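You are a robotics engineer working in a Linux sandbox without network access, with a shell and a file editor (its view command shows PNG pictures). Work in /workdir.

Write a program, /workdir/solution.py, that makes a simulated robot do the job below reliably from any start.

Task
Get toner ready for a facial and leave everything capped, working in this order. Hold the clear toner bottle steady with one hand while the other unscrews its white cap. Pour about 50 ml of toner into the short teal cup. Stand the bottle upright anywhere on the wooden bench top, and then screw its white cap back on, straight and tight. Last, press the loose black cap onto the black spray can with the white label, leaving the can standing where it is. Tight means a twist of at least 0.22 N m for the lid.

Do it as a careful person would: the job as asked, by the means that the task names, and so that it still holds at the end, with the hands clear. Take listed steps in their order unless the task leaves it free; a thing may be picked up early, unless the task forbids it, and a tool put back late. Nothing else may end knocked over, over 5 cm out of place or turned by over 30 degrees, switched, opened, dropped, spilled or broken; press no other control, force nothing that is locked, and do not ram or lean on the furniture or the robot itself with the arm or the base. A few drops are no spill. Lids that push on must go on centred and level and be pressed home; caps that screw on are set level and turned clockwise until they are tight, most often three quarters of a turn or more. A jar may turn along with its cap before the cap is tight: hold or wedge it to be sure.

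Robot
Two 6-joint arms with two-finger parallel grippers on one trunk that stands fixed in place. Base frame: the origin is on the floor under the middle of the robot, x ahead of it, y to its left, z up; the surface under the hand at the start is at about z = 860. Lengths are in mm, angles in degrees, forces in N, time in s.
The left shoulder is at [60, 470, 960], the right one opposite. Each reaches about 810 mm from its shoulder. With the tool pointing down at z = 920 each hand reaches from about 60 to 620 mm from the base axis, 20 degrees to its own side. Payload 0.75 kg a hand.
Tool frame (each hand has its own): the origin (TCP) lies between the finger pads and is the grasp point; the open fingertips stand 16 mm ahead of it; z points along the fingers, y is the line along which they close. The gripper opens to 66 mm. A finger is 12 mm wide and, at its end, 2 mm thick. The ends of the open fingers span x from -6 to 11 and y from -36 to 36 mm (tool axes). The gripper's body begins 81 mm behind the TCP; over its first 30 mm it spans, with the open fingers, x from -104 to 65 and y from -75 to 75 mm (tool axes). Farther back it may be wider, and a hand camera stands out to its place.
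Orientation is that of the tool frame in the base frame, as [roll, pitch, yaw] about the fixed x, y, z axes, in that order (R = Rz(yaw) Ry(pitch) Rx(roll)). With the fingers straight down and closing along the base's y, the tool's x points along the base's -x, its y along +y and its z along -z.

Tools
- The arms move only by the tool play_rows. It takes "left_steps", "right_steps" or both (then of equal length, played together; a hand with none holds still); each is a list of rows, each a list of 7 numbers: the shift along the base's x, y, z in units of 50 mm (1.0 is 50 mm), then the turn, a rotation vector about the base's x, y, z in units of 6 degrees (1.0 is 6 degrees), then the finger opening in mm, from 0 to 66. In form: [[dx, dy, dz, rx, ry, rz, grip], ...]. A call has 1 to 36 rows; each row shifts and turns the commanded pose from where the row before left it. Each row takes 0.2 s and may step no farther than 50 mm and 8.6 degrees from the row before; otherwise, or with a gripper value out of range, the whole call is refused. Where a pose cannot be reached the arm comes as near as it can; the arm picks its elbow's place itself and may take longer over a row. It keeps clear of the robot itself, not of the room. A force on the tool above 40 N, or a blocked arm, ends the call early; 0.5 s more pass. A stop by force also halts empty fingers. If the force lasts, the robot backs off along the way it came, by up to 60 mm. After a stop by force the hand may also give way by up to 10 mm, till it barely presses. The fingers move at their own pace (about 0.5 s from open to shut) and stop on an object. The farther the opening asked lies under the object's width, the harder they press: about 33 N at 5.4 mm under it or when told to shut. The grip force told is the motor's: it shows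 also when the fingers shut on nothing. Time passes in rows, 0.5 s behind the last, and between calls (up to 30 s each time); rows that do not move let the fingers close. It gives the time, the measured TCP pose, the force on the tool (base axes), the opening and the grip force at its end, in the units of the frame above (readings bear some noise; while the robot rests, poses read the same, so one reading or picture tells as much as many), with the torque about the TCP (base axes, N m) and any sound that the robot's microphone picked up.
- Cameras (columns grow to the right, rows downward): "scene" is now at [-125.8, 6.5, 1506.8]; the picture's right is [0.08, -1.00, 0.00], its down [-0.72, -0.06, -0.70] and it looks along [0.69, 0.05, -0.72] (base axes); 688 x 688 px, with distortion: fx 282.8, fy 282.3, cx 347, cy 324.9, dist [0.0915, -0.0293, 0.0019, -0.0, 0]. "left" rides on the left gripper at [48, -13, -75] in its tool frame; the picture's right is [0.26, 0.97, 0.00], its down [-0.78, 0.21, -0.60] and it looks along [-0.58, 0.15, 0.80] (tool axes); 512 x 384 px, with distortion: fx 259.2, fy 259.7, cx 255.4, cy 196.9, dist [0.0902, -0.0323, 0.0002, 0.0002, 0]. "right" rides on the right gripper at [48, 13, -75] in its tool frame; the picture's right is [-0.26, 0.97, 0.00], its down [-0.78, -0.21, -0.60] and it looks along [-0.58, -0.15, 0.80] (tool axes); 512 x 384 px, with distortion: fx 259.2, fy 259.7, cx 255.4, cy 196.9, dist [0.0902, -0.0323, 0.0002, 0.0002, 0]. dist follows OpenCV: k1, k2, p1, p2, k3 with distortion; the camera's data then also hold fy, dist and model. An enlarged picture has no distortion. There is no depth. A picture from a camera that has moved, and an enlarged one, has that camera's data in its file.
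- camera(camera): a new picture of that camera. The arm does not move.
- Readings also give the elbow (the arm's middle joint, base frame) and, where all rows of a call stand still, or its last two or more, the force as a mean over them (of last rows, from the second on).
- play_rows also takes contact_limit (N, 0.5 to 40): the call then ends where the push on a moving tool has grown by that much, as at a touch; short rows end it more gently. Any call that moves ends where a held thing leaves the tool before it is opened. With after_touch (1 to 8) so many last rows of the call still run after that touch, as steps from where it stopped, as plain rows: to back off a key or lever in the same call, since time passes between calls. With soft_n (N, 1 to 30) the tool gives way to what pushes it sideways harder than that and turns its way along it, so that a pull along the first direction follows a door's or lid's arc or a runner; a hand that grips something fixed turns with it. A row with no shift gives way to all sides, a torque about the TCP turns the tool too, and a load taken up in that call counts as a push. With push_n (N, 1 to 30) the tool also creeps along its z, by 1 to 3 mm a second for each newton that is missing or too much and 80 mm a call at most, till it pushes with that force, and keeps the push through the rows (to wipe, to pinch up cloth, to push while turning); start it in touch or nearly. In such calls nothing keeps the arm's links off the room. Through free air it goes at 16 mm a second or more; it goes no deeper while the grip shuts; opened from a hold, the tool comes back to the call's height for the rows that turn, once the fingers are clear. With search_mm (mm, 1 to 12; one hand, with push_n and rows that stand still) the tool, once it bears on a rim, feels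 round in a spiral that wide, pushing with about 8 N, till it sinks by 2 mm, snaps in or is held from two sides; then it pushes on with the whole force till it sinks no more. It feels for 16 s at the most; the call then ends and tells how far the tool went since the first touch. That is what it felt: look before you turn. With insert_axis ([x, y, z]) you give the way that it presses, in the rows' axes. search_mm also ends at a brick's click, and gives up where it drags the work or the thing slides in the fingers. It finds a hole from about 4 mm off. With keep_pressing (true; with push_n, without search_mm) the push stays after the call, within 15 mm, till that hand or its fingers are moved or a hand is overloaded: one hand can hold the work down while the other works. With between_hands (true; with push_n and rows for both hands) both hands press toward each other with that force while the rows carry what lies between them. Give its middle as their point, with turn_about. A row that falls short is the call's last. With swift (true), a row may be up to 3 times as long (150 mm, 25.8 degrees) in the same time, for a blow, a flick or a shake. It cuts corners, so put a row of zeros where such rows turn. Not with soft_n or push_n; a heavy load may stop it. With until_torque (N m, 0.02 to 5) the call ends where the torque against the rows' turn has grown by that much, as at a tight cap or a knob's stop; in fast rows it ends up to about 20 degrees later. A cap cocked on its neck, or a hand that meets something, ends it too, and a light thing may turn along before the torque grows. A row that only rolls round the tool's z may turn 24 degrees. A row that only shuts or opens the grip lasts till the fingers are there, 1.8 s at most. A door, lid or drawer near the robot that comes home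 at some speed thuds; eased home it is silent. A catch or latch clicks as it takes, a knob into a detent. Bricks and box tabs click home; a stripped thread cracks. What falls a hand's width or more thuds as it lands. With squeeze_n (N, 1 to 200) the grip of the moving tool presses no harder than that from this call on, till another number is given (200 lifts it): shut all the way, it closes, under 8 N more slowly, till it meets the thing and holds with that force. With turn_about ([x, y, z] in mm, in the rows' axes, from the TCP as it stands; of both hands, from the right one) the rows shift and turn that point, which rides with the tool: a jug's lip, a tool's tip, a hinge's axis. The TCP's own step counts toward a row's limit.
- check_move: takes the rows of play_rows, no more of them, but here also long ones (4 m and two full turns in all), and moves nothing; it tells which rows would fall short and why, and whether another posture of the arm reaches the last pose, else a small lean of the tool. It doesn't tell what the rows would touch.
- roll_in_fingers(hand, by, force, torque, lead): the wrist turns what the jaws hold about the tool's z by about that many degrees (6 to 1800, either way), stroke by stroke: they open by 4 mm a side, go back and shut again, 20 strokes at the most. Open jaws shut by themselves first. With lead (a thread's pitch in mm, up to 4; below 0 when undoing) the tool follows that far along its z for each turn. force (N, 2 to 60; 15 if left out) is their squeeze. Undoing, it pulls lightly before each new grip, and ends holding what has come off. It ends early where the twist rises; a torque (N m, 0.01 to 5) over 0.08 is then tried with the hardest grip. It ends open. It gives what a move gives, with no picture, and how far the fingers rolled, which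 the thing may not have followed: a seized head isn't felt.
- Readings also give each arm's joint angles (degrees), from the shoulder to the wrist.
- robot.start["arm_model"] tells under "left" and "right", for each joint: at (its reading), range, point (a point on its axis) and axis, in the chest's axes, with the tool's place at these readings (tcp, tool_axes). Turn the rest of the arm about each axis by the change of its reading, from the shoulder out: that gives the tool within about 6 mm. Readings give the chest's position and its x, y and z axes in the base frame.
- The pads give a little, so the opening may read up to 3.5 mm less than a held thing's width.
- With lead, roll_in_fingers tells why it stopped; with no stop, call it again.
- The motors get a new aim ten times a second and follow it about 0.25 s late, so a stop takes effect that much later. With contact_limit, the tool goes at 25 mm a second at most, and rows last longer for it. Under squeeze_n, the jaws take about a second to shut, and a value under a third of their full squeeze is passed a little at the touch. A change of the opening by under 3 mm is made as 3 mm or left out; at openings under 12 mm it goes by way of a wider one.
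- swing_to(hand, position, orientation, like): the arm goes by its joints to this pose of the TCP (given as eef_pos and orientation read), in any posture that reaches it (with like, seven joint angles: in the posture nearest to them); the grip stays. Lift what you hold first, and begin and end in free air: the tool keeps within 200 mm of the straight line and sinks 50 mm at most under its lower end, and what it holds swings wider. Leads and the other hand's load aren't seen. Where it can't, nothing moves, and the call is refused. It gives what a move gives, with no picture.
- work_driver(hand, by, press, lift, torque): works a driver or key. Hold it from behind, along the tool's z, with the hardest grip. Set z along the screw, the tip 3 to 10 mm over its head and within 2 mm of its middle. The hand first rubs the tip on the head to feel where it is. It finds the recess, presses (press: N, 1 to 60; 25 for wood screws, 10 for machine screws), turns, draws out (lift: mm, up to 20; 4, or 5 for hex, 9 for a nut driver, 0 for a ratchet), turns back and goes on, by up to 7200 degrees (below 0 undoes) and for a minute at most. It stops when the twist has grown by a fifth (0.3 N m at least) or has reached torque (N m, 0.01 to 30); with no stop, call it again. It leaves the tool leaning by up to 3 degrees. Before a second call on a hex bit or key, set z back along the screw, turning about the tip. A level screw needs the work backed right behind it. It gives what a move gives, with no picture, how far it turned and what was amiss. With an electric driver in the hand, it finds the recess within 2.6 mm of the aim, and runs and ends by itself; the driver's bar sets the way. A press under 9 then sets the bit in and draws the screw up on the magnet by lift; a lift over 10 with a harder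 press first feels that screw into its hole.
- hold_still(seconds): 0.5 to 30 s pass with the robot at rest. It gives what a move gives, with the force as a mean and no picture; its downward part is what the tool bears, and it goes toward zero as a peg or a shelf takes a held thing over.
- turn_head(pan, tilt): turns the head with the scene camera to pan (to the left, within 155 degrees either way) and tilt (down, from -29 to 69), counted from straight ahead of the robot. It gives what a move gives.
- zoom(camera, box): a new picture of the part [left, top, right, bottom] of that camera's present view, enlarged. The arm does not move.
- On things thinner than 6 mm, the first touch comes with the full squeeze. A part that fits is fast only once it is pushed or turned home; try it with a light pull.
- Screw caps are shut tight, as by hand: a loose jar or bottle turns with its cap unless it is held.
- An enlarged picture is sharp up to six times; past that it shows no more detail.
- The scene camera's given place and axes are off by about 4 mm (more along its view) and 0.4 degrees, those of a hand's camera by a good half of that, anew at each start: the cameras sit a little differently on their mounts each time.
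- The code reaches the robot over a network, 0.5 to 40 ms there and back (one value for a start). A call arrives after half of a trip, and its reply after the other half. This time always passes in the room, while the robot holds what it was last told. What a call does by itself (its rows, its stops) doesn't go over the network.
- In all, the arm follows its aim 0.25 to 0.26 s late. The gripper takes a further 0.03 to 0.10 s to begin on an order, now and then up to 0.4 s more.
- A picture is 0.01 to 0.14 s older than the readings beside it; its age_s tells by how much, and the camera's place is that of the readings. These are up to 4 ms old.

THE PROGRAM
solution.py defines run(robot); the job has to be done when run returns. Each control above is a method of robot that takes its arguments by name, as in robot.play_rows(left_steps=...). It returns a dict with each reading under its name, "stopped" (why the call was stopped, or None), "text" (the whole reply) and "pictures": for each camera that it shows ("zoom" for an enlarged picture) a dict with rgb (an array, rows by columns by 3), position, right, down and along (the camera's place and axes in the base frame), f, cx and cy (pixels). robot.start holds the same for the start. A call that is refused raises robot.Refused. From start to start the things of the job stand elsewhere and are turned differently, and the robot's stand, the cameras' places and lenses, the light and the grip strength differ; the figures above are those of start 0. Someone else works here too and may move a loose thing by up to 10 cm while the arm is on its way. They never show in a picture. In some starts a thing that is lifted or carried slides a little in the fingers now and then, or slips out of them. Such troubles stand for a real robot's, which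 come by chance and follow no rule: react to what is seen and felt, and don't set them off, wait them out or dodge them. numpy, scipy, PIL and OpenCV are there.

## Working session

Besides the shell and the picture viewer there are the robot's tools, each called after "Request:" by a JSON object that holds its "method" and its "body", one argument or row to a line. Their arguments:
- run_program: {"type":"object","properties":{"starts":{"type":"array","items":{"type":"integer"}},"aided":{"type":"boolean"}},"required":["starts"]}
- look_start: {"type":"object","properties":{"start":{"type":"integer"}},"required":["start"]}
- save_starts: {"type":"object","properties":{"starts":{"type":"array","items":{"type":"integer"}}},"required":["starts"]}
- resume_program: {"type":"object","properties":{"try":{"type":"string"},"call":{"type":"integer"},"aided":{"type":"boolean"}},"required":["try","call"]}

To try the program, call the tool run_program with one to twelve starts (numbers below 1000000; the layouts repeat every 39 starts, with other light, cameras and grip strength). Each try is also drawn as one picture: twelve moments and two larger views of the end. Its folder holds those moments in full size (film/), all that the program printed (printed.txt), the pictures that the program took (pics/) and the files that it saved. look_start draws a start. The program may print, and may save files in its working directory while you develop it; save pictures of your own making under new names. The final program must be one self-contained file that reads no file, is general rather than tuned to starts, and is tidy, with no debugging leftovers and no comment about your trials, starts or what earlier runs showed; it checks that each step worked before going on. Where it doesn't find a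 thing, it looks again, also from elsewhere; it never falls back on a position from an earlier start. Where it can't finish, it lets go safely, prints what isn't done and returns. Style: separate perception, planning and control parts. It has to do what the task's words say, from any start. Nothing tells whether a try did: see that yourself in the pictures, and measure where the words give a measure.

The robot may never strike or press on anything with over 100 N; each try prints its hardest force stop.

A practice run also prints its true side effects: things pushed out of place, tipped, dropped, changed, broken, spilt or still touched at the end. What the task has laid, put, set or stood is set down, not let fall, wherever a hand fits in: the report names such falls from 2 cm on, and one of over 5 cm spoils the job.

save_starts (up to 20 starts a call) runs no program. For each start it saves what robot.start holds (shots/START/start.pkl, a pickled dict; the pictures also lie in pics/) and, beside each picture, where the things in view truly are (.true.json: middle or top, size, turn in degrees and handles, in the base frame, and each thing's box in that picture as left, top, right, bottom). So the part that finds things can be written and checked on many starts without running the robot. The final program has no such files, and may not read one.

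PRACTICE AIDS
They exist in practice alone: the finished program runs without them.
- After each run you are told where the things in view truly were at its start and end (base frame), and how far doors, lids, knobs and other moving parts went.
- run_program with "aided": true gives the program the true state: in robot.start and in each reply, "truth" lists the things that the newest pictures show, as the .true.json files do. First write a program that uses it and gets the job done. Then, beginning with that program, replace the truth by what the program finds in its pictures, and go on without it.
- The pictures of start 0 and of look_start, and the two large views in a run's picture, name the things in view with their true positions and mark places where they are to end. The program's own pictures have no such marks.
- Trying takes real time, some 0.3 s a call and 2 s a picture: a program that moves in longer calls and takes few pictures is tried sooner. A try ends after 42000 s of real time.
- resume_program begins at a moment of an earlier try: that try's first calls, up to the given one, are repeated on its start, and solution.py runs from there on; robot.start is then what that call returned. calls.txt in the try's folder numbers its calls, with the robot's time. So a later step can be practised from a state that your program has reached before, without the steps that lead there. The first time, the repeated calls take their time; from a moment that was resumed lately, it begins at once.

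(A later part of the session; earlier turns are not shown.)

```bash
cd /workdir/dev; wc -l src/*.py; cat src/h_job.py
```

```text
   296 src/a_geom.py
   202 src/b_bench.py
   201 src/c_shapes.py
   121 src/d_find.py
   181 src/d_world.py
   420 src/e_plan.py
   179 src/f_rig.py
   213 src/g_hands.py
   324 src/h_job.py
    84 src/z_dbg.py
  2221 total
# ======================================================================================
# The job
# ======================================================================================

class Job(Hands):
    """The steps of the job. Each can be begun again with everything standing on the bench."""

    WANTED_ML = 50.0
    STROKE, LEAD = 150.0, 0.012  # degrees that a stroke turns the cap, and mm that it rises for each
    LEAST_TURN = 190.0  # degrees that a straight cap turns at the least before it is tight
    TIGHT, WRIST_FRICTION = 0.28, 0.06  # N m

    def __init__(self, robot):
        super().__init__(robot)
        self.bottle, self.poured, self.watched_cup = BOTTLE, 0.0, None

    # ---- the bottle and its cap

    def steady_bottle(self):
        """Has the left hand hold the bottle as it stands where the right hand can work on it."""
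        shape, planner = self.bottle, self.planner
        if self.steadies("left"):
            return
        for _ in range(3):
            if not self.world.loads["left"]:
                self.refresh(shape)
                if planner.steadying(shape):
                    self.take(shape, lambda: planner.steadying(shape))
                    self.rig.relax("left")
                    self.rig.lean("left", 5)
                    return
                self.lift(self.take(shape, lambda: planner.take("left", shape, (10, 20, 30, 40))))
            self.set_down("left", planner.work_spot)
        raise Trouble("the bottle does not stay within the right hand's reach")

    def sight(self, shape, seat):
        """The pose of a part at this height on the steadied bottle, or None if it isn't there."""
        return self.eyes.look_at_part(shape, standing(self.world.held_pose("left").p, seat), (BOTTLE, OPEN_BOTTLE))

    def reach_for_lid(self, wound):
        """Brings the right fingers around the cap on the steadied bottle, the wrist wound up by so much."""
        lid = self.sight(LID, LID_SEAT)
        neck = (lid or self.world.held_pose("left")).p
        way = self.approach(lambda: plan_of(self.planner.turning(neck, self.world.body("left"), wound)))
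        self.rig.grip("right", GRASPS[LID].opening)
        self.rig.move("right", way.tool, mm=6, within=0.8)
        return way.tool

    def wind_back(self, tool):
        """Lets go of the cap and turns the wrist back to `tool` for another stroke."""
        rig, joints = self.rig, self.rig.joints("right")
        rig.grip("right", 40)
        rig.roll("right", joints[5] - rig.arms["right"].solve(tool, joints, margin=0.0)[5], rate=22)
        rig.settle("right", tool, 0.8)

    def lid_comes_off(self):
        """Draws the cap upward; if the bottle rises with it, the cap is let down again."""
        rig = self.rig
        tools = {hand: rig.pose(hand) for hand in HANDS}
        rig.move("right", tools["right"].shifted(22 * UP), mm=3)
        rises = {hand: rig.pose(hand).p[2] - tools[hand].p[2] for hand in HANDS}
        if rises["right"] - rises["left"] > 6:
            return True
        rig.move("right", tools["right"], mm=3)
        return False

    def unscrew(self):
        rig, world = self.rig, self.world
        tool = self.reach_for_lid(self.STROKE / 2)
        for stroke in range(8):
            if stroke:
                self.wind_back(tool.shifted(min(stroke, 2) * self.STROKE * self.LEAD * UP))
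            self.close("right", LID)
            rig.roll("right", self.STROKE, rise=self.STROKE * self.LEAD)
            if stroke >= 2 and self.lid_comes_off():
                self.bottle = OPEN_BOTTLE
                world.loads = {"left": Load(OPEN_BOTTLE, world.loads["left"].grip), "right": nominal_load(LID, 90)}
                return self.lift("right", tool.p[2] + 44 - rig.pose("right").p[2])
        raise Trouble("the white cap does not come off")

    def uncap(self):
        """Leaves the white cap on the bench. After a mishap, a look tells whether it is still on the bottle."""
        self.steady_bottle()
        if self.bottle is OPEN_BOTTLE and not self.sight(LID, LID_SEAT):
            return self.refresh(LID)
        self.world.places.pop(LID, None)
        self.unscrew()
        self.set_down("right", lambda: self.planner.put_aside("right"))
        self.stand_back("right")

    # ---- the pour

    def aim_pour(self):
        """Brings the bottle beside the cup and the right camera where it looks in; gives the plan of the pour."""
        for _ in range(3):
            plan = self.approach(self.planner.pour, CUP)
            self.travel("right", plan.lookout)
            if not self.refresh(CUP):
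                self.watched_cup = self.eyes.cup_in_view("right", plan.cup)
                if self.watched_cup:
                    return plan
            self.stand_back("right")
        raise Trouble("the cup does not stay in view")

    def tip(self, plan, start, end, rate):
        tilts = np.linspace(start, end, 1 + int(np.ceil(abs(end - start) / rate)))[1:]
        self.rig.follow("left", [plan.tool(tilt) for tilt in tilts])

    def measure(self):
        """Millilitres in the cup; 0 if the level doesn't show."""
        volume = self.eyes.volume("right", self.watched_cup)
        if volume is None:
            raise Trouble("the cup is no longer under the bottle")
        return volume

    def run_toner(self, plan, tilt):
        """Tips the bottle on from `tilt` for a slow stream, and upright as the cup gets its measure; gives the last tilt."""
        history, unseen = [], unseen_volume(self.watched_cup, self.rig.lens("right").pose.p)
        longest_step = np.clip((self.WANTED_ML - unseen) / 25, 0.3, 1.0)
        try:
            while tilt < Pour.TILTS[-1]:
                volume = self.measure()
                if volume > 0:
                    history.append((self.rig.reading["t"], volume))
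                elif history and history[-1][1] > 20:
                    break
                flow = np.polyfit(*np.transpose(history[-3:]), 1)[0] if len(history) > 1 else 3.0 * (volume > self.poured + 2)
                missing = self.WANTED_ML - volume
                if missing < 0.5 + 1.1 * flow:
                    break
                step = np.clip(0.35 * (np.clip(missing / 4, 1.2, 3.0) - flow), -1.0, longest_step)
                self.rig.follow("left", [plan.tool(tilt + step)])
                tilt += step
            return tilt
        finally:
            if self.grips("left", OPEN_BOTTLE):
                self.tip(plan, tilt, 50, 6)
                self.tip(plan, 50, 0, 4)

    def pour(self):
        if self.poured > self.WANTED_ML - 4:
            return
        if self.world.loads["left"] is None:
            self.take(OPEN_BOTTLE, lambda: self.planner.take("left", OPEN_BOTTLE, (10, 20)))
        self.lift("left")
        plan, tilt = self.aim_pour(), 58
        for _ in range(6):
            volume = self.measure() or self.measure()
            if volume < self.poured - 8:
                raise Trouble("the toner's level is lost from view")
            self.poured = volume
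            if volume > self.WANTED_ML - 4:
                return self.stand_back("right")
            for start, end in ((0, 35), (35, tilt)):
                self.check_hold("left", ("scene", "right"))
                plan.fit_to(self.world.loads["left"])
                self.tip(plan, start, end, 3)
            tilt = self.run_toner(plan, tilt) - 5
        raise Trouble("not enough toner comes out of the bottle")

    # ---- closing the bottle

    def lid_over(self, neck, height, azimuth):
        return holding(self.world.loads["right"], neck.p, height, azimuth)

    def lower_lid(self, neck, azimuth):
        """Lowers the held cap from just above the neck; tells whether it has slid down over it."""
        rig = self.rig
        for aim, enough in ((MOUTH - 6, MOUTH - 3), (LID_SEAT + 1, LID_SEAT + 7)):
            rig.move("right", self.lid_over(neck, aim, azimuth), mm=2)
            for _ in range(2):
                if self.lid_height() > enough:
                    rig.lean("right", 1.5)
            if self.lid_height() > enough:
                return False
        return True

    def lid_height(self):
        return self.world.held_pose("right").p[2] - BENCH_Z

    def seat_lid(self):
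        """Sets the held cap over the neck by eye. A landing on the rim tells the cap's height and how the arm drifts."""
        rig, world, drift = self.rig, self.world, np.zeros(3)
        neck = self.sight(COLLAR, COLLAR_SEAT) or world.held_pose("left")
        azimuth = self.approach(lambda: self.planner.lid_azimuth(neck.p)).tool.azimuth
        self.check_hold("right", ("scene", "right"))
        for aside in [0 * UP] * 3 + [about_z(bearing) @ [1.5, 0, 0] for bearing in (0, 120, 240, 60, 180, 300)]:
            rig.move("right", self.lid_over(neck, MOUTH + 6, azimuth), mm=5, within=0.8)
            neck = self.sight(COLLAR, COLLAR_SEAT) or neck
            self.eyes.check_grip("right", spread=(2, 2, 0.2, 1, 1))
            aim = neck.shifted(aside - drift)
            rig.move("right", self.lid_over(aim, MOUTH + 3, azimuth), mm=3, within=0.5)
            if self.lower_lid(aim, azimuth):
                return
            drift = 0.7 * (world.held_pose("right").p - aim.p) * [1, 1, 0]
            if abs(self.lid_height() - MOUTH) < 3:
                grip = world.loads["right"].grip
                world.loads["right"] = Load(LID, grip.shifted((MOUTH - self.lid_height()) * grip.axis))
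        raise Trouble("the white cap does not go onto the neck")

    def tighten(self, tool):
        """Turns the cap clockwise until it resists enough or the bottle turns along; gives the angle that took."""
        rig, twists, turned = self.rig, [], 0.0
        for _ in range(6):
            self.close("right", LID)
            end, step = turned + self.STROKE, 6.0
            while turned < end:
                rig.roll("right", -step, rise=-step * self.LEAD, rate=5)
                turned += step
                twists.append(rig.twist("right") - self.WRIST_FRICTION)
                if min(twists[-2:]) > self.TIGHT and len(twists) > 1 or np.sum(np.array(twists[-12:]) > 0.8 * self.TIGHT) > 9:
                    return turned
                step = 12.0 if twists[-1] < 0.05 else 3.0
            self.wind_back(tool)
        raise Trouble("the white cap does not get tight")

    def start_lid(self):
        """Sets the cap on the neck and gives it a first stroke; gives the tool pose for the next one."""
        rig, world = self.rig, self.world
        self.lift(self.take(LID, lambda: self.planner.take("right", LID, (90,))))
        self.seat_lid()
        grip = world.loads["right"].grip
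        self.bottle, world.loads = BOTTLE, {"left": Load(BOTTLE, world.loads["left"].grip), "right": None}
        rig.roll("right", -self.STROKE, rise=-self.STROKE * self.LEAD, rate=8, about=grip)
        tool = lid_tool(rig.arms["right"], (rig.pose("right") @ grip).p, -self.STROKE / 2)
        self.wind_back(tool)
        return tool

    def recap(self):
        """Screws the cap on. One that may sit askew, or that binds after too short a turn, is first taken off again."""
        if self.bottle is BOTTLE:
            self.uncap()
        self.steady_bottle()
        if self.tighten(self.start_lid()) < self.LEAST_TURN - self.STROKE:
            raise Trouble("the white cap sits askew")
        self.rig.relax("right")

    # ---- the can

    def fetch_cap(self):
        """Takes the black cap, by way of a handier spot if no hand can bring it to the can in one go; gives the hand."""
        planner = self.planner
        self.refresh(CAN)
        self.refresh(CAP)
        if planner.take_cap() is None:
            hand = self.take(CAP, lambda: planner.take_cap(for_can=False))
            self.lift(hand)
            self.set_down(hand, lambda: planner.put_aside(hand, near=on_bench([380, self.world.places[CAN].p[1]])))
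            self.let_go()
        hand = self.take(CAP, planner.take_cap)
        self.lift(hand)
        return hand

    def aim_cap(self, hand, azimuth):
        """Holds the black cap over the can; gives the point to aim at so that, by eye, it is centred."""
        can = self.world.places[CAN].p
        self.rig.move(hand, holding(self.world.loads[hand], can, CAP_HOVER, azimuth), mm=6, within=1.0)
        self.check_hold(hand)
        held = self.world.held_pose(hand)
        rim = self.eyes.look_at_part(CAP_RIM, held, (CAP,), (3, 3, 0.3, 0.3, 0.3), reaches=(3.5, 2, 1))
        return can + held.p - rim.p if rim and rim.gap_to(held)[0] < 6 else can

    def press_cap(self, hand):
        """Presses the held cap down harder and harder; tells whether it has snapped home."""
        rig = self.rig
        with suppress(Stopped):
            for _ in range(18):
                if "snap" in rig.sounds or np.linalg.norm(rig.force(hand)) > 35:
                    break
                rig.lean(hand, 2.5)
            rig.relax(hand)
        return "snap" in rig.sounds

    def fit_cap(self, hand):
        """Sets the black cap on the can and presses it home, a little to one side if it doesn't catch."""
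        rig, world = self.rig, self.world
        azimuth = self.approach(lambda: self.planner.cap_over_can(hand), CAN).tool.azimuth
        aim, rig.sounds = self.aim_cap(hand, azimuth), ""
        for aside in ((0, 0), (2.5, 0), (-2.5, 0), (1.2, 2.2), (1.2, -2.2), (-1.2, 2.2), (-1.2, -2.2), (5, 0)):
            rig.move(hand, holding(world.loads[hand], aim[:2] + aside, CAP_REST + 4, azimuth), mm=4, within=0.6)
            rig.move(hand, holding(world.loads[hand], aim[:2] + aside, CAP_REST, azimuth), mm=2)
            if world.held_pose(hand).p[2] > BENCH_Z + CAP_REST + 6:
                break
            if self.press_cap(hand):
                world.places[CAPPED_CAN] = world.places.pop(CAN)
                return self.release(hand, GRASPS[CAP].opening)
            self.lift(hand, 4)
        self.lift(hand, CAP_HOVER - CAP_REST)
        raise Trouble("the black cap does not snap onto the can")

    def cap_can(self):
        if CAPPED_CAN not in self.world.places:
            self.let_go()
            self.fit_cap(self.fetch_cap())
        self.let_go()
        self.refresh(CAPPED_CAN)

    # ---- all of it

    def attempt(self, step, tries=4):
        """Does a step, and after a mishap clears the hands and begins it again; tells whether it got done."""
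        for count in range(tries):
            try:
                if count:
                    self.let_go()
                step()
                return True
            except Exception as trouble:
                print(f"{step.__name__}: {trouble}")
        return False

    def do(self):
        steps = [(self.survey, "finding the things"), (self.uncap, "unscrewing the white cap"), (self.pour, "pouring the toner"),
                 (self.recap, "screwing the white cap back on"), (self.cap_can, "pressing the black cap onto the can")]
        for index, (step, _) in enumerate(steps):
            if not self.attempt(step):
                self.attempt(self.let_go, tries=2)
                print("Not done: " + "; ".join(name for _, name in steps[index:]) + ".")
                return
        print(f"Done: about {self.poured:.0f} ml of toner are in the cup, and bottle and can are capped.")


def run(robot):
    Job(robot).do()
```

```bash
cd /workdir/dev; cat src/g_hands.py src/f_rig.py
```

```text
# ======================================================================================
# Control: finding, taking and setting down
# ======================================================================================

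class Hands:
    """Handles the things on the bench, and keeps the world in step with what it does."""

    PARKED = np.array([-28.0, -29, 100, 0, 109, -28])
    # Outlooks of the left hand, mirrored for the right one: x, y, z, turn from straight out, pitch and roll.
    OUTLOOKS = [(200, 590, 1150, -28, 90, 0), (400, 480, 1130, 0, 80, 0), (330, 330, 1090, 0, 90, -60),
                (300, 60, 1090, 0, 90, 0), (420, 160, 1090, 0, 80, 90), (330, 40, 1090, 0, 80, -90),
                (400, 60, 1130, 20, 25, 100), (330, 180, 1130, -25, 20, -120), (440, 300, 1110, -20, 45, 120)]

    def __init__(self, robot):
        self.rig = Rig(robot)
        self.world = World(self.rig)
        self.eyes, self.planner = Eyes(self.rig, self.world), Planner(self.rig, self.world)
        self.out_of_sight = set()

    # ---- looking about

    def outlooks(self, hand):
        arm = self.rig.arms[hand]
        for x, y, z, aside, pitch, roll in self.OUTLOOKS:
            point = np.array([x, y * arm.side, z])
            axes = tool_axes(self.planner.radial(hand, point) + aside * arm.side, pitch, roll * arm.side)
            q = arm.solve(Pose(point, axes), np.array([45, 0, 100, 0, 60 if pitch > 40 else -30, roll]))
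            if q is not None:
                yield q

    def survey(self):
        """Calibrates arms and cameras against the bench, and finds the things of the job and the clutter."""
        rig, calibration, shots = self.rig, self.rig.calibration, []
        for hand in HANDS:
            rig.swing(hand, self.PARKED)
        tiles = self.eyes.tiles()
        calibration.grain_map = GrainMap(tiles)
        for hand in HANDS:
            for q in self.outlooks(hand):
                try:
                    rig.swing(hand, q)
                except rig.robot.Refused:
                    continue
                rig.wait(0.5)
                shots.append((hand, rig.joints(hand), rig.picture(hand).picture))
                calibration.add(*shots[-1])
            rig.swing(hand, self.PARKED)
        calibration.weed()
        if min(map(calibration.count, HANDS)) < 3:
            raise Trouble("the hand cameras could not be matched to the bench")
        tiles = [calibration.scene_view(tile.picture) for tile in tiles]
        self.world.clutter = Clutter(tiles + [calibration.hand_view(*shot) for shot in shots])
        for shape in (BOTTLE, CUP, CAN, CAP):
            self.note(shape, self.eyes.search(shape, tiles, Eyes.TILES))
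        self.world.clutter.settle(self.world.places)

    def note(self, shape, guess):
        """Takes a close look at a likely place of a thing; tells whether it is there."""
        pose = guess and self.eyes.look(shape, guess)
        if pose:
            self.world.places[shape] = pose
            self.out_of_sight.discard(shape)
        return bool(pose)

    def find(self, shape):
        """Looks for a thing near its last place, then all over with the arms out of the way."""
        last = self.world.places.get(shape)
        if last and self.note(shape, self.eyes.search_around(shape, last.p)):
            return True
        for hand in HANDS:
            self.stand_back(hand)
        return self.note(shape, last) or self.note(shape, self.eyes.search(shape, self.eyes.tiles(), Eyes.TILES))

    def find_by_hand(self, shape):
        for hand in HANDS:
            if not self.world.loads[hand]:
                for q in self.outlooks(hand):
                    self.travel(hand, q, lowest=200)
                    view = self.rig.picture(hand)
                    centre = meet_level(view.pose.p, view.pose.axis, BENCH_Z)
                    if view.pose.axis[2] < -0.5 and self.note(shape, self.eyes.search(shape, [view], [centre], 200)):
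                        self.stand_back(hand)
                        return True
                self.stand_back(hand)
        return False

    def refresh(self, target=None):
        """Checks that things are where they were, the target closely, and finds those that aren't.

        Tells whether any has moved. If none has, the arms end where they began.
        """
        places, lasts = self.world.places, dict(self.world.places)
        joints = {hand: self.rig.joints(hand) for hand in HANDS}
        for shape in self.eyes.doubtful(self.out_of_sight | {target}):
            if not (self.note(shape, lasts[shape]) or self.find(shape)):
                self.out_of_sight.add(shape)
        if target and not (self.note(target, lasts.get(target)) or self.find(target) or self.find_by_hand(target)):
            raise Trouble(f"the {target.name} is not to be found")
        if target and target not in lasts:
            self.world.clutter.settle({target: places[target]})
            return True
        if any(last.gap_to(places[shape])[0] > (5 if shape is target else 8) for shape, last in lasts.items()):
            return True
        for hand in HANDS:
            self.travel(hand, joints[hand])
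        return False

    # ---- moving

    def travel(self, hand, goal, lowest=40):
        if np.abs(goal - self.rig.joints(hand)).max() < 1.5:
            return
        for start, *way in self.planner.route(hand, goal, lowest):
            if np.abs(way[-1] - start).max() > 0.3:
                self.rig.glide(hand, way, 3.5 if self.world.loads[hand] or min(start[2], way[-1][2]) < 60 else 6.0)

    def stand_back(self, hand):
        """Takes an arm out of the scene camera's way, unless it is steadying something."""
        if not self.world.loads[hand]:
            self.travel(hand, self.PARKED, lowest=200)
        elif not self.steadies(hand):
            self.travel(hand, self.planner.swung_out(hand))

    def steadies(self, hand):
        return bool(self.world.loads[hand]) and self.world.held_pose(hand).p[2] < BENCH_Z + 6

    def approach(self, plan, target=None):
        """Takes a hand to the beginning of a plan, and plans anew if things have moved meanwhile."""
        hidden = target in self.world.places and not self.eyes.shows(target)
        self.refresh(None if hidden else target)
        for _ in range(5):
            way = plan()
            if way is None:
                raise Trouble(f"there is no room to get at {'the ' + target.name if target else 'a free spot'}")
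            self.travel(way.hand, way.joints)
            if not self.refresh(target):
                return way
        raise Trouble("things keep moving")

    # ---- taking and setting down

    def close(self, hand, shape):
        self.rig.grip(hand, SHUT)
        if not self.grips(hand, shape):
            raise Trouble(f"the {hand} hand has missed the {shape.name}")

    def grips(self, hand, shape):
        return abs(self.rig.width(hand) - GRASPS[shape].width) < 3.5

    def take(self, shape, plan):
        """Closes a hand on a standing thing; gives that hand."""
        rig, grasp = self.rig, GRASPS[shape]
        way = self.approach(plan, shape)
        hand, place = way.hand, self.world.places[shape]
        rig.grip(hand, grasp.opening)
        rig.move(hand, Pose(place.apply([0, 0, grasp.height]), way.tool.R), mm=10, within=1.0)
        self.close(hand, shape)
        tool = rig.pose(hand)
        grip = tool.inverse() @ Pose(self.world.places.pop(shape).p, about_z(tool.azimuth) @ place.R)
        self.world.loads[hand] = Load(shape, Pose(grip.p * [1, 0, 1], grip.R))
        return hand

    def lift(self, hand, height=LIFT):
        self.rig.move(hand, self.rig.pose(hand).shifted(height * UP), mm=8)
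        self.check_hold(hand)

    def check_hold(self, hand, cameras=("scene",)):
        shape = self.world.loads[hand].shape
        if not self.grips(hand, shape):
            raise Trouble(f"the {shape.name} has left the {hand} hand")
        if shape is not CAP:  # black between black fingers, it doesn't show well enough
            self.eyes.check_grip(hand, cameras)

    def set_down(self, hand, plan):
        """Stands the held thing on the bench and draws the hand back."""
        way = self.approach(plan)
        spot = (way.tool @ self.world.loads[hand].grip).p
        self.check_hold(hand)
        self.rig.move(hand, holding(self.world.loads[hand], spot, -1.5, way.tool.azimuth), mm=4)
        shape = self.world.loads[hand].shape
        self.leave(hand)
        self.refresh(shape)

    def release(self, hand, opening=OPEN):
        """Opens the hand and draws it back along its fingers."""
        self.world.loads[hand] = None
        self.rig.grip(hand, opening)
        tool, joints = self.rig.pose(hand), self.rig.joints(hand)
        for distance in (80, 60, 45, 25) if tool.axis[2] > -0.95 else (45, 25):
            path = self.rig.arms[hand].trace(tool.line_to(backed(tool, distance)), joints, jump=20)
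            if path and path[-1][2] > LEAST_ELBOW - 3:
                return self.rig.move(hand, backed(tool, distance))

    def leave(self, hand):
        """Leaves the held thing where it is, under the hand."""
        shape = self.world.loads[hand].shape
        self.world.places[shape] = standing(self.world.held_pose(hand).p)
        self.release(hand, GRASPS[shape].opening)

    def let_go(self):
        """Sets down whatever is held, and takes both hands clear."""
        for hand in ("right", "left"):
            load = self.world.loads[hand]
            if load and self.grips(hand, load.shape) and not self.steadies(hand):
                self.set_down(hand, lambda: self.planner.put_aside(hand))
            elif load:
                self.leave(hand)
            elif self.planner.clearance([self.world.body(hand)], others=[self.world.body(OTHER[hand])]) < 12:
                self.release(hand, np.clip(self.rig.width(hand) + 18, max(self.rig.opening[hand], GRASPS[LID].opening), OPEN))
            self.stand_back(hand)
            self.rig.grip(hand, OPEN)


# ======================================================================================
# Control: motions and pictures in true coordinates
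# ======================================================================================

ROW_UNITS = np.repeat([50.0, 6.0], 3)
ROWS_PER_CALL = 36


def pose_read(reading, hand):
    axes = Rotation.from_euler("xyz", reading[hand + "_orientation"], degrees=True).as_matrix()
    return Pose(np.array(reading[hand + "_eef_pos"]), axes)


class Rig:
    """The robot with its calibration applied."""

    def __init__(self, robot):
        self.robot, self.reading = robot, robot.start
        self.arms = {hand: Arm(robot.start, hand) for hand in HANDS}
        self.calibration = Calibration(self.arms)
        self.opening = dict.fromkeys(HANDS, OPEN)
        self.command = {hand: self.read_pose(hand) for hand in HANDS}
        self.pictures = robot.start["pictures"]
        self.mounts = {hand: self.read_pose(hand).inverse() @ View(self.pictures[hand]).given for hand in HANDS}
        self.sounds = ""

    # ---- readings

    def joints(self, hand):
        return np.array(self.reading[hand + "_joint angles"])[Arm.JOINTS]

    def fine_joints(self, hand):
        return self.arms[hand].unread(self.read_pose(hand), self.joints(hand))

    def read_pose(self, hand):
        return pose_read(self.reading, hand)

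    def pose(self, hand):
        return self.arms[hand].correction(self.joints(hand)) @ self.read_pose(hand)

    def width(self, hand):
        return self.reading[hand + "_grip_width"]

    def force(self, hand):
        return np.array(self.reading[hand + "_contact_force"])

    def twist(self, hand):
        """The torque that resists a clockwise turn of the hand."""
        return -np.dot(self.reading[hand + "_torque"], self.read_pose(hand).axis)

    # ---- motions

    def call(self, control, **arguments):
        reply = getattr(self.robot, control)(**arguments)
        self.sounds += "".join(line for line in reply["text"].splitlines() if line.startswith("heard"))
        if "left_eef_pos" in reply:
            self.reading = reply
        return reply

    def wait(self, seconds):
        self.call("hold_still", seconds=seconds)

    def play(self, hand, poses):
        """Commands poses, as the robot reads them, a row each."""
        for first in range(0, len(poses), ROWS_PER_CALL):
            way = [self.command[hand], *poses[first:first + ROWS_PER_CALL]]
            rows = [[*(a.step_to(b) / ROW_UNITS).tolist(), self.opening[hand]] for a, b in zip(way, way[1:])]
            reply = self.call("play_rows", **{hand + "_steps": rows})
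            if reply["stopped"] or "out of reach" in reply["text"]:
                self.command[hand] = self.read_pose(hand)
                raise Stopped(f"the {hand} arm stopped: {reply['stopped'] or 'out of reach'}")
            self.command[hand] = way[-1]

    def lead(self, hand):
        """The joints, and by how much their commands lead them."""
        q = self.fine_joints(hand)
        return q, self.arms[hand].unread(self.command[hand], q) - q

    def play_joints(self, hand, path, nudge=False):
        """Plays a path of joint readings, each command leading its joint by the drag that it will meet."""
        arm, poses = self.arms[hand], [self.command[hand]]
        start, lead = self.lead(hand)
        for before, q in zip([start, *path], path):
            low, high = arm.drag(q)
            if nudge:
                lead = np.clip(lead + 0.7 * (q - before), low - 0.6, high + 0.6)
            else:
                lead = np.clip(lead + 6 * (q - before), low, high)
            poses += poses[-1].line_to(arm.read_pose(q + lead), 45, 8)
        self.play(hand, poses[1:])

    def swing(self, hand, q):
        pose = self.arms[hand].read_pose(q)
        reply = self.call("swing_to", hand=hand, position=pose.p.tolist(), like=np.insert(q, 2, 0.0).tolist(),
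                          orientation=Rotation.from_matrix(pose.R).as_euler("xyz", degrees=True).tolist())
        self.command[hand] = self.read_pose(hand) if reply["stopped"] else pose
        if reply["stopped"]:
            raise Stopped(f"the {hand} arm stopped: {reply['stopped']}")

    def glide(self, hand, way, pace):
        """Goes through free air by these joint readings, at up to `pace` degrees a row."""
        start, goal = self.joints(hand), way[-1]
        if start[4] * goal[4] < 0:
            try:
                return self.swing(hand, goal)
            except self.robot.Refused:  # rows get past the straight wrist only while it is not rolled
                way = [start * [1, 1, 1, 0, 1, 0], goal * [1, 1, 1, 0, 1, 0], goal]
        self.play_joints(hand, [q for a, b in zip([start, *way], way) for q in joint_line(a, b, pace)])
        if np.abs(self.joints(hand) - goal).max() > 1.5:  # the robot's aim is not the one kept here: set it anew
            self.swing(hand, goal)

    def follow(self, hand, poses):
        path = self.arms[hand].trace(poses, self.joints(hand), margin=0.0)
        if path is None:
            raise Trouble(f"the {hand} arm cannot follow its path")
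        self.play_joints(hand, path)

    def move(self, hand, goal, mm=12.0, within=None):
        """Straight move at up to `mm` a row; with `within` the rest error is then worked off."""
        self.follow(hand, self.pose(hand).line_to(goal, mm))
        if within:
            self.settle(hand, goal, within)

    def settle(self, hand, goal, within):
        """Nudges the hand till it is `within` mm of the goal sideways, and about twice that in height."""
        for _ in range(8):
            path = self.arms[hand].trace([goal], self.joints(hand), jump=8, margin=0.0)
            if path is None or np.linalg.norm(self.pose(hand).step_to(goal) * [1, 1, 0.4, 0.5, 0.5, 0.5]) < within:
                return
            self.play_joints(hand, path, nudge=True)

    def roll(self, hand, angle, rise=0.0, rate=12.0, about=Pose(np.zeros(3), about_y(180))):
        """Turns the hand anticlockwise about the z axis of `about` (tool's frame), rising along it."""
        count = int(np.ceil(abs(angle) / rate))
        self.play(hand, [self.command[hand] @ about @ Pose(rise * k * UP, about_z(angle * k)) @ about.inverse()
                         for k in np.arange(1, count + 1) / count])

    def lean(self, hand, newtons):
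        """Presses down harder by so much."""
        arm, (q, lead) = self.arms[hand], self.lead(hand)
        self.play(hand, self.command[hand].line_to(arm.read_pose(q + lead + arm.give(q, -newtons * UP)), 3, 1))

    def relax(self, hand):
        """Takes the pressure off: commands the hand to stay where it is."""
        arm, (q, lead) = self.arms[hand], self.lead(hand)
        self.play(hand, self.command[hand].line_to(arm.read_pose(q + np.mean(arm.drag(q), 0)), 5, 1))

    def grip(self, hand, opening):
        if opening != self.opening[hand]:
            self.opening[hand] = float(opening)
            self.play(hand, [self.command[hand]] * 3)

    # ---- pictures

    def _view(self, camera, picture):
        if camera == "scene":
            return self.calibration.scene_view(picture)
        return self.calibration.hand_view(camera, self.joints(camera), picture)

    def picture(self, camera):
        return self._view(camera, self.call("camera", camera=camera)["pictures"][camera])

    def lens(self, camera):
        """What the camera would see now, without taking a picture."""
        view = self._view(camera, self.pictures[camera])
        if camera == "scene":
            return view
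        return view.at(self.arms[camera].camera_pose(self.joints(camera), self.read_pose(camera) @ self.mounts[camera]))

    def zoom(self, camera, point, radius):
        """An enlarged picture of a ball in space."""
        lens = self.lens(camera)
        pixels = lens.project(point + radius * np.r_[lens.pose.R.T[:2], -lens.pose.R.T[:2]])
        half = lens.size / 2 * np.clip(np.max(np.ptp(pixels, axis=0) / lens.size), 1 / 6, 1)
        middle = np.clip((pixels.min(0) + pixels.max(0)) / 2, half, lens.size - half)
        box = np.clip(np.r_[middle - half, middle + half], 0, np.r_[lens.size, lens.size])
        return self._view(camera, self.call("zoom", camera=camera, box=box.tolist())["pictures"]["zoom"])
```

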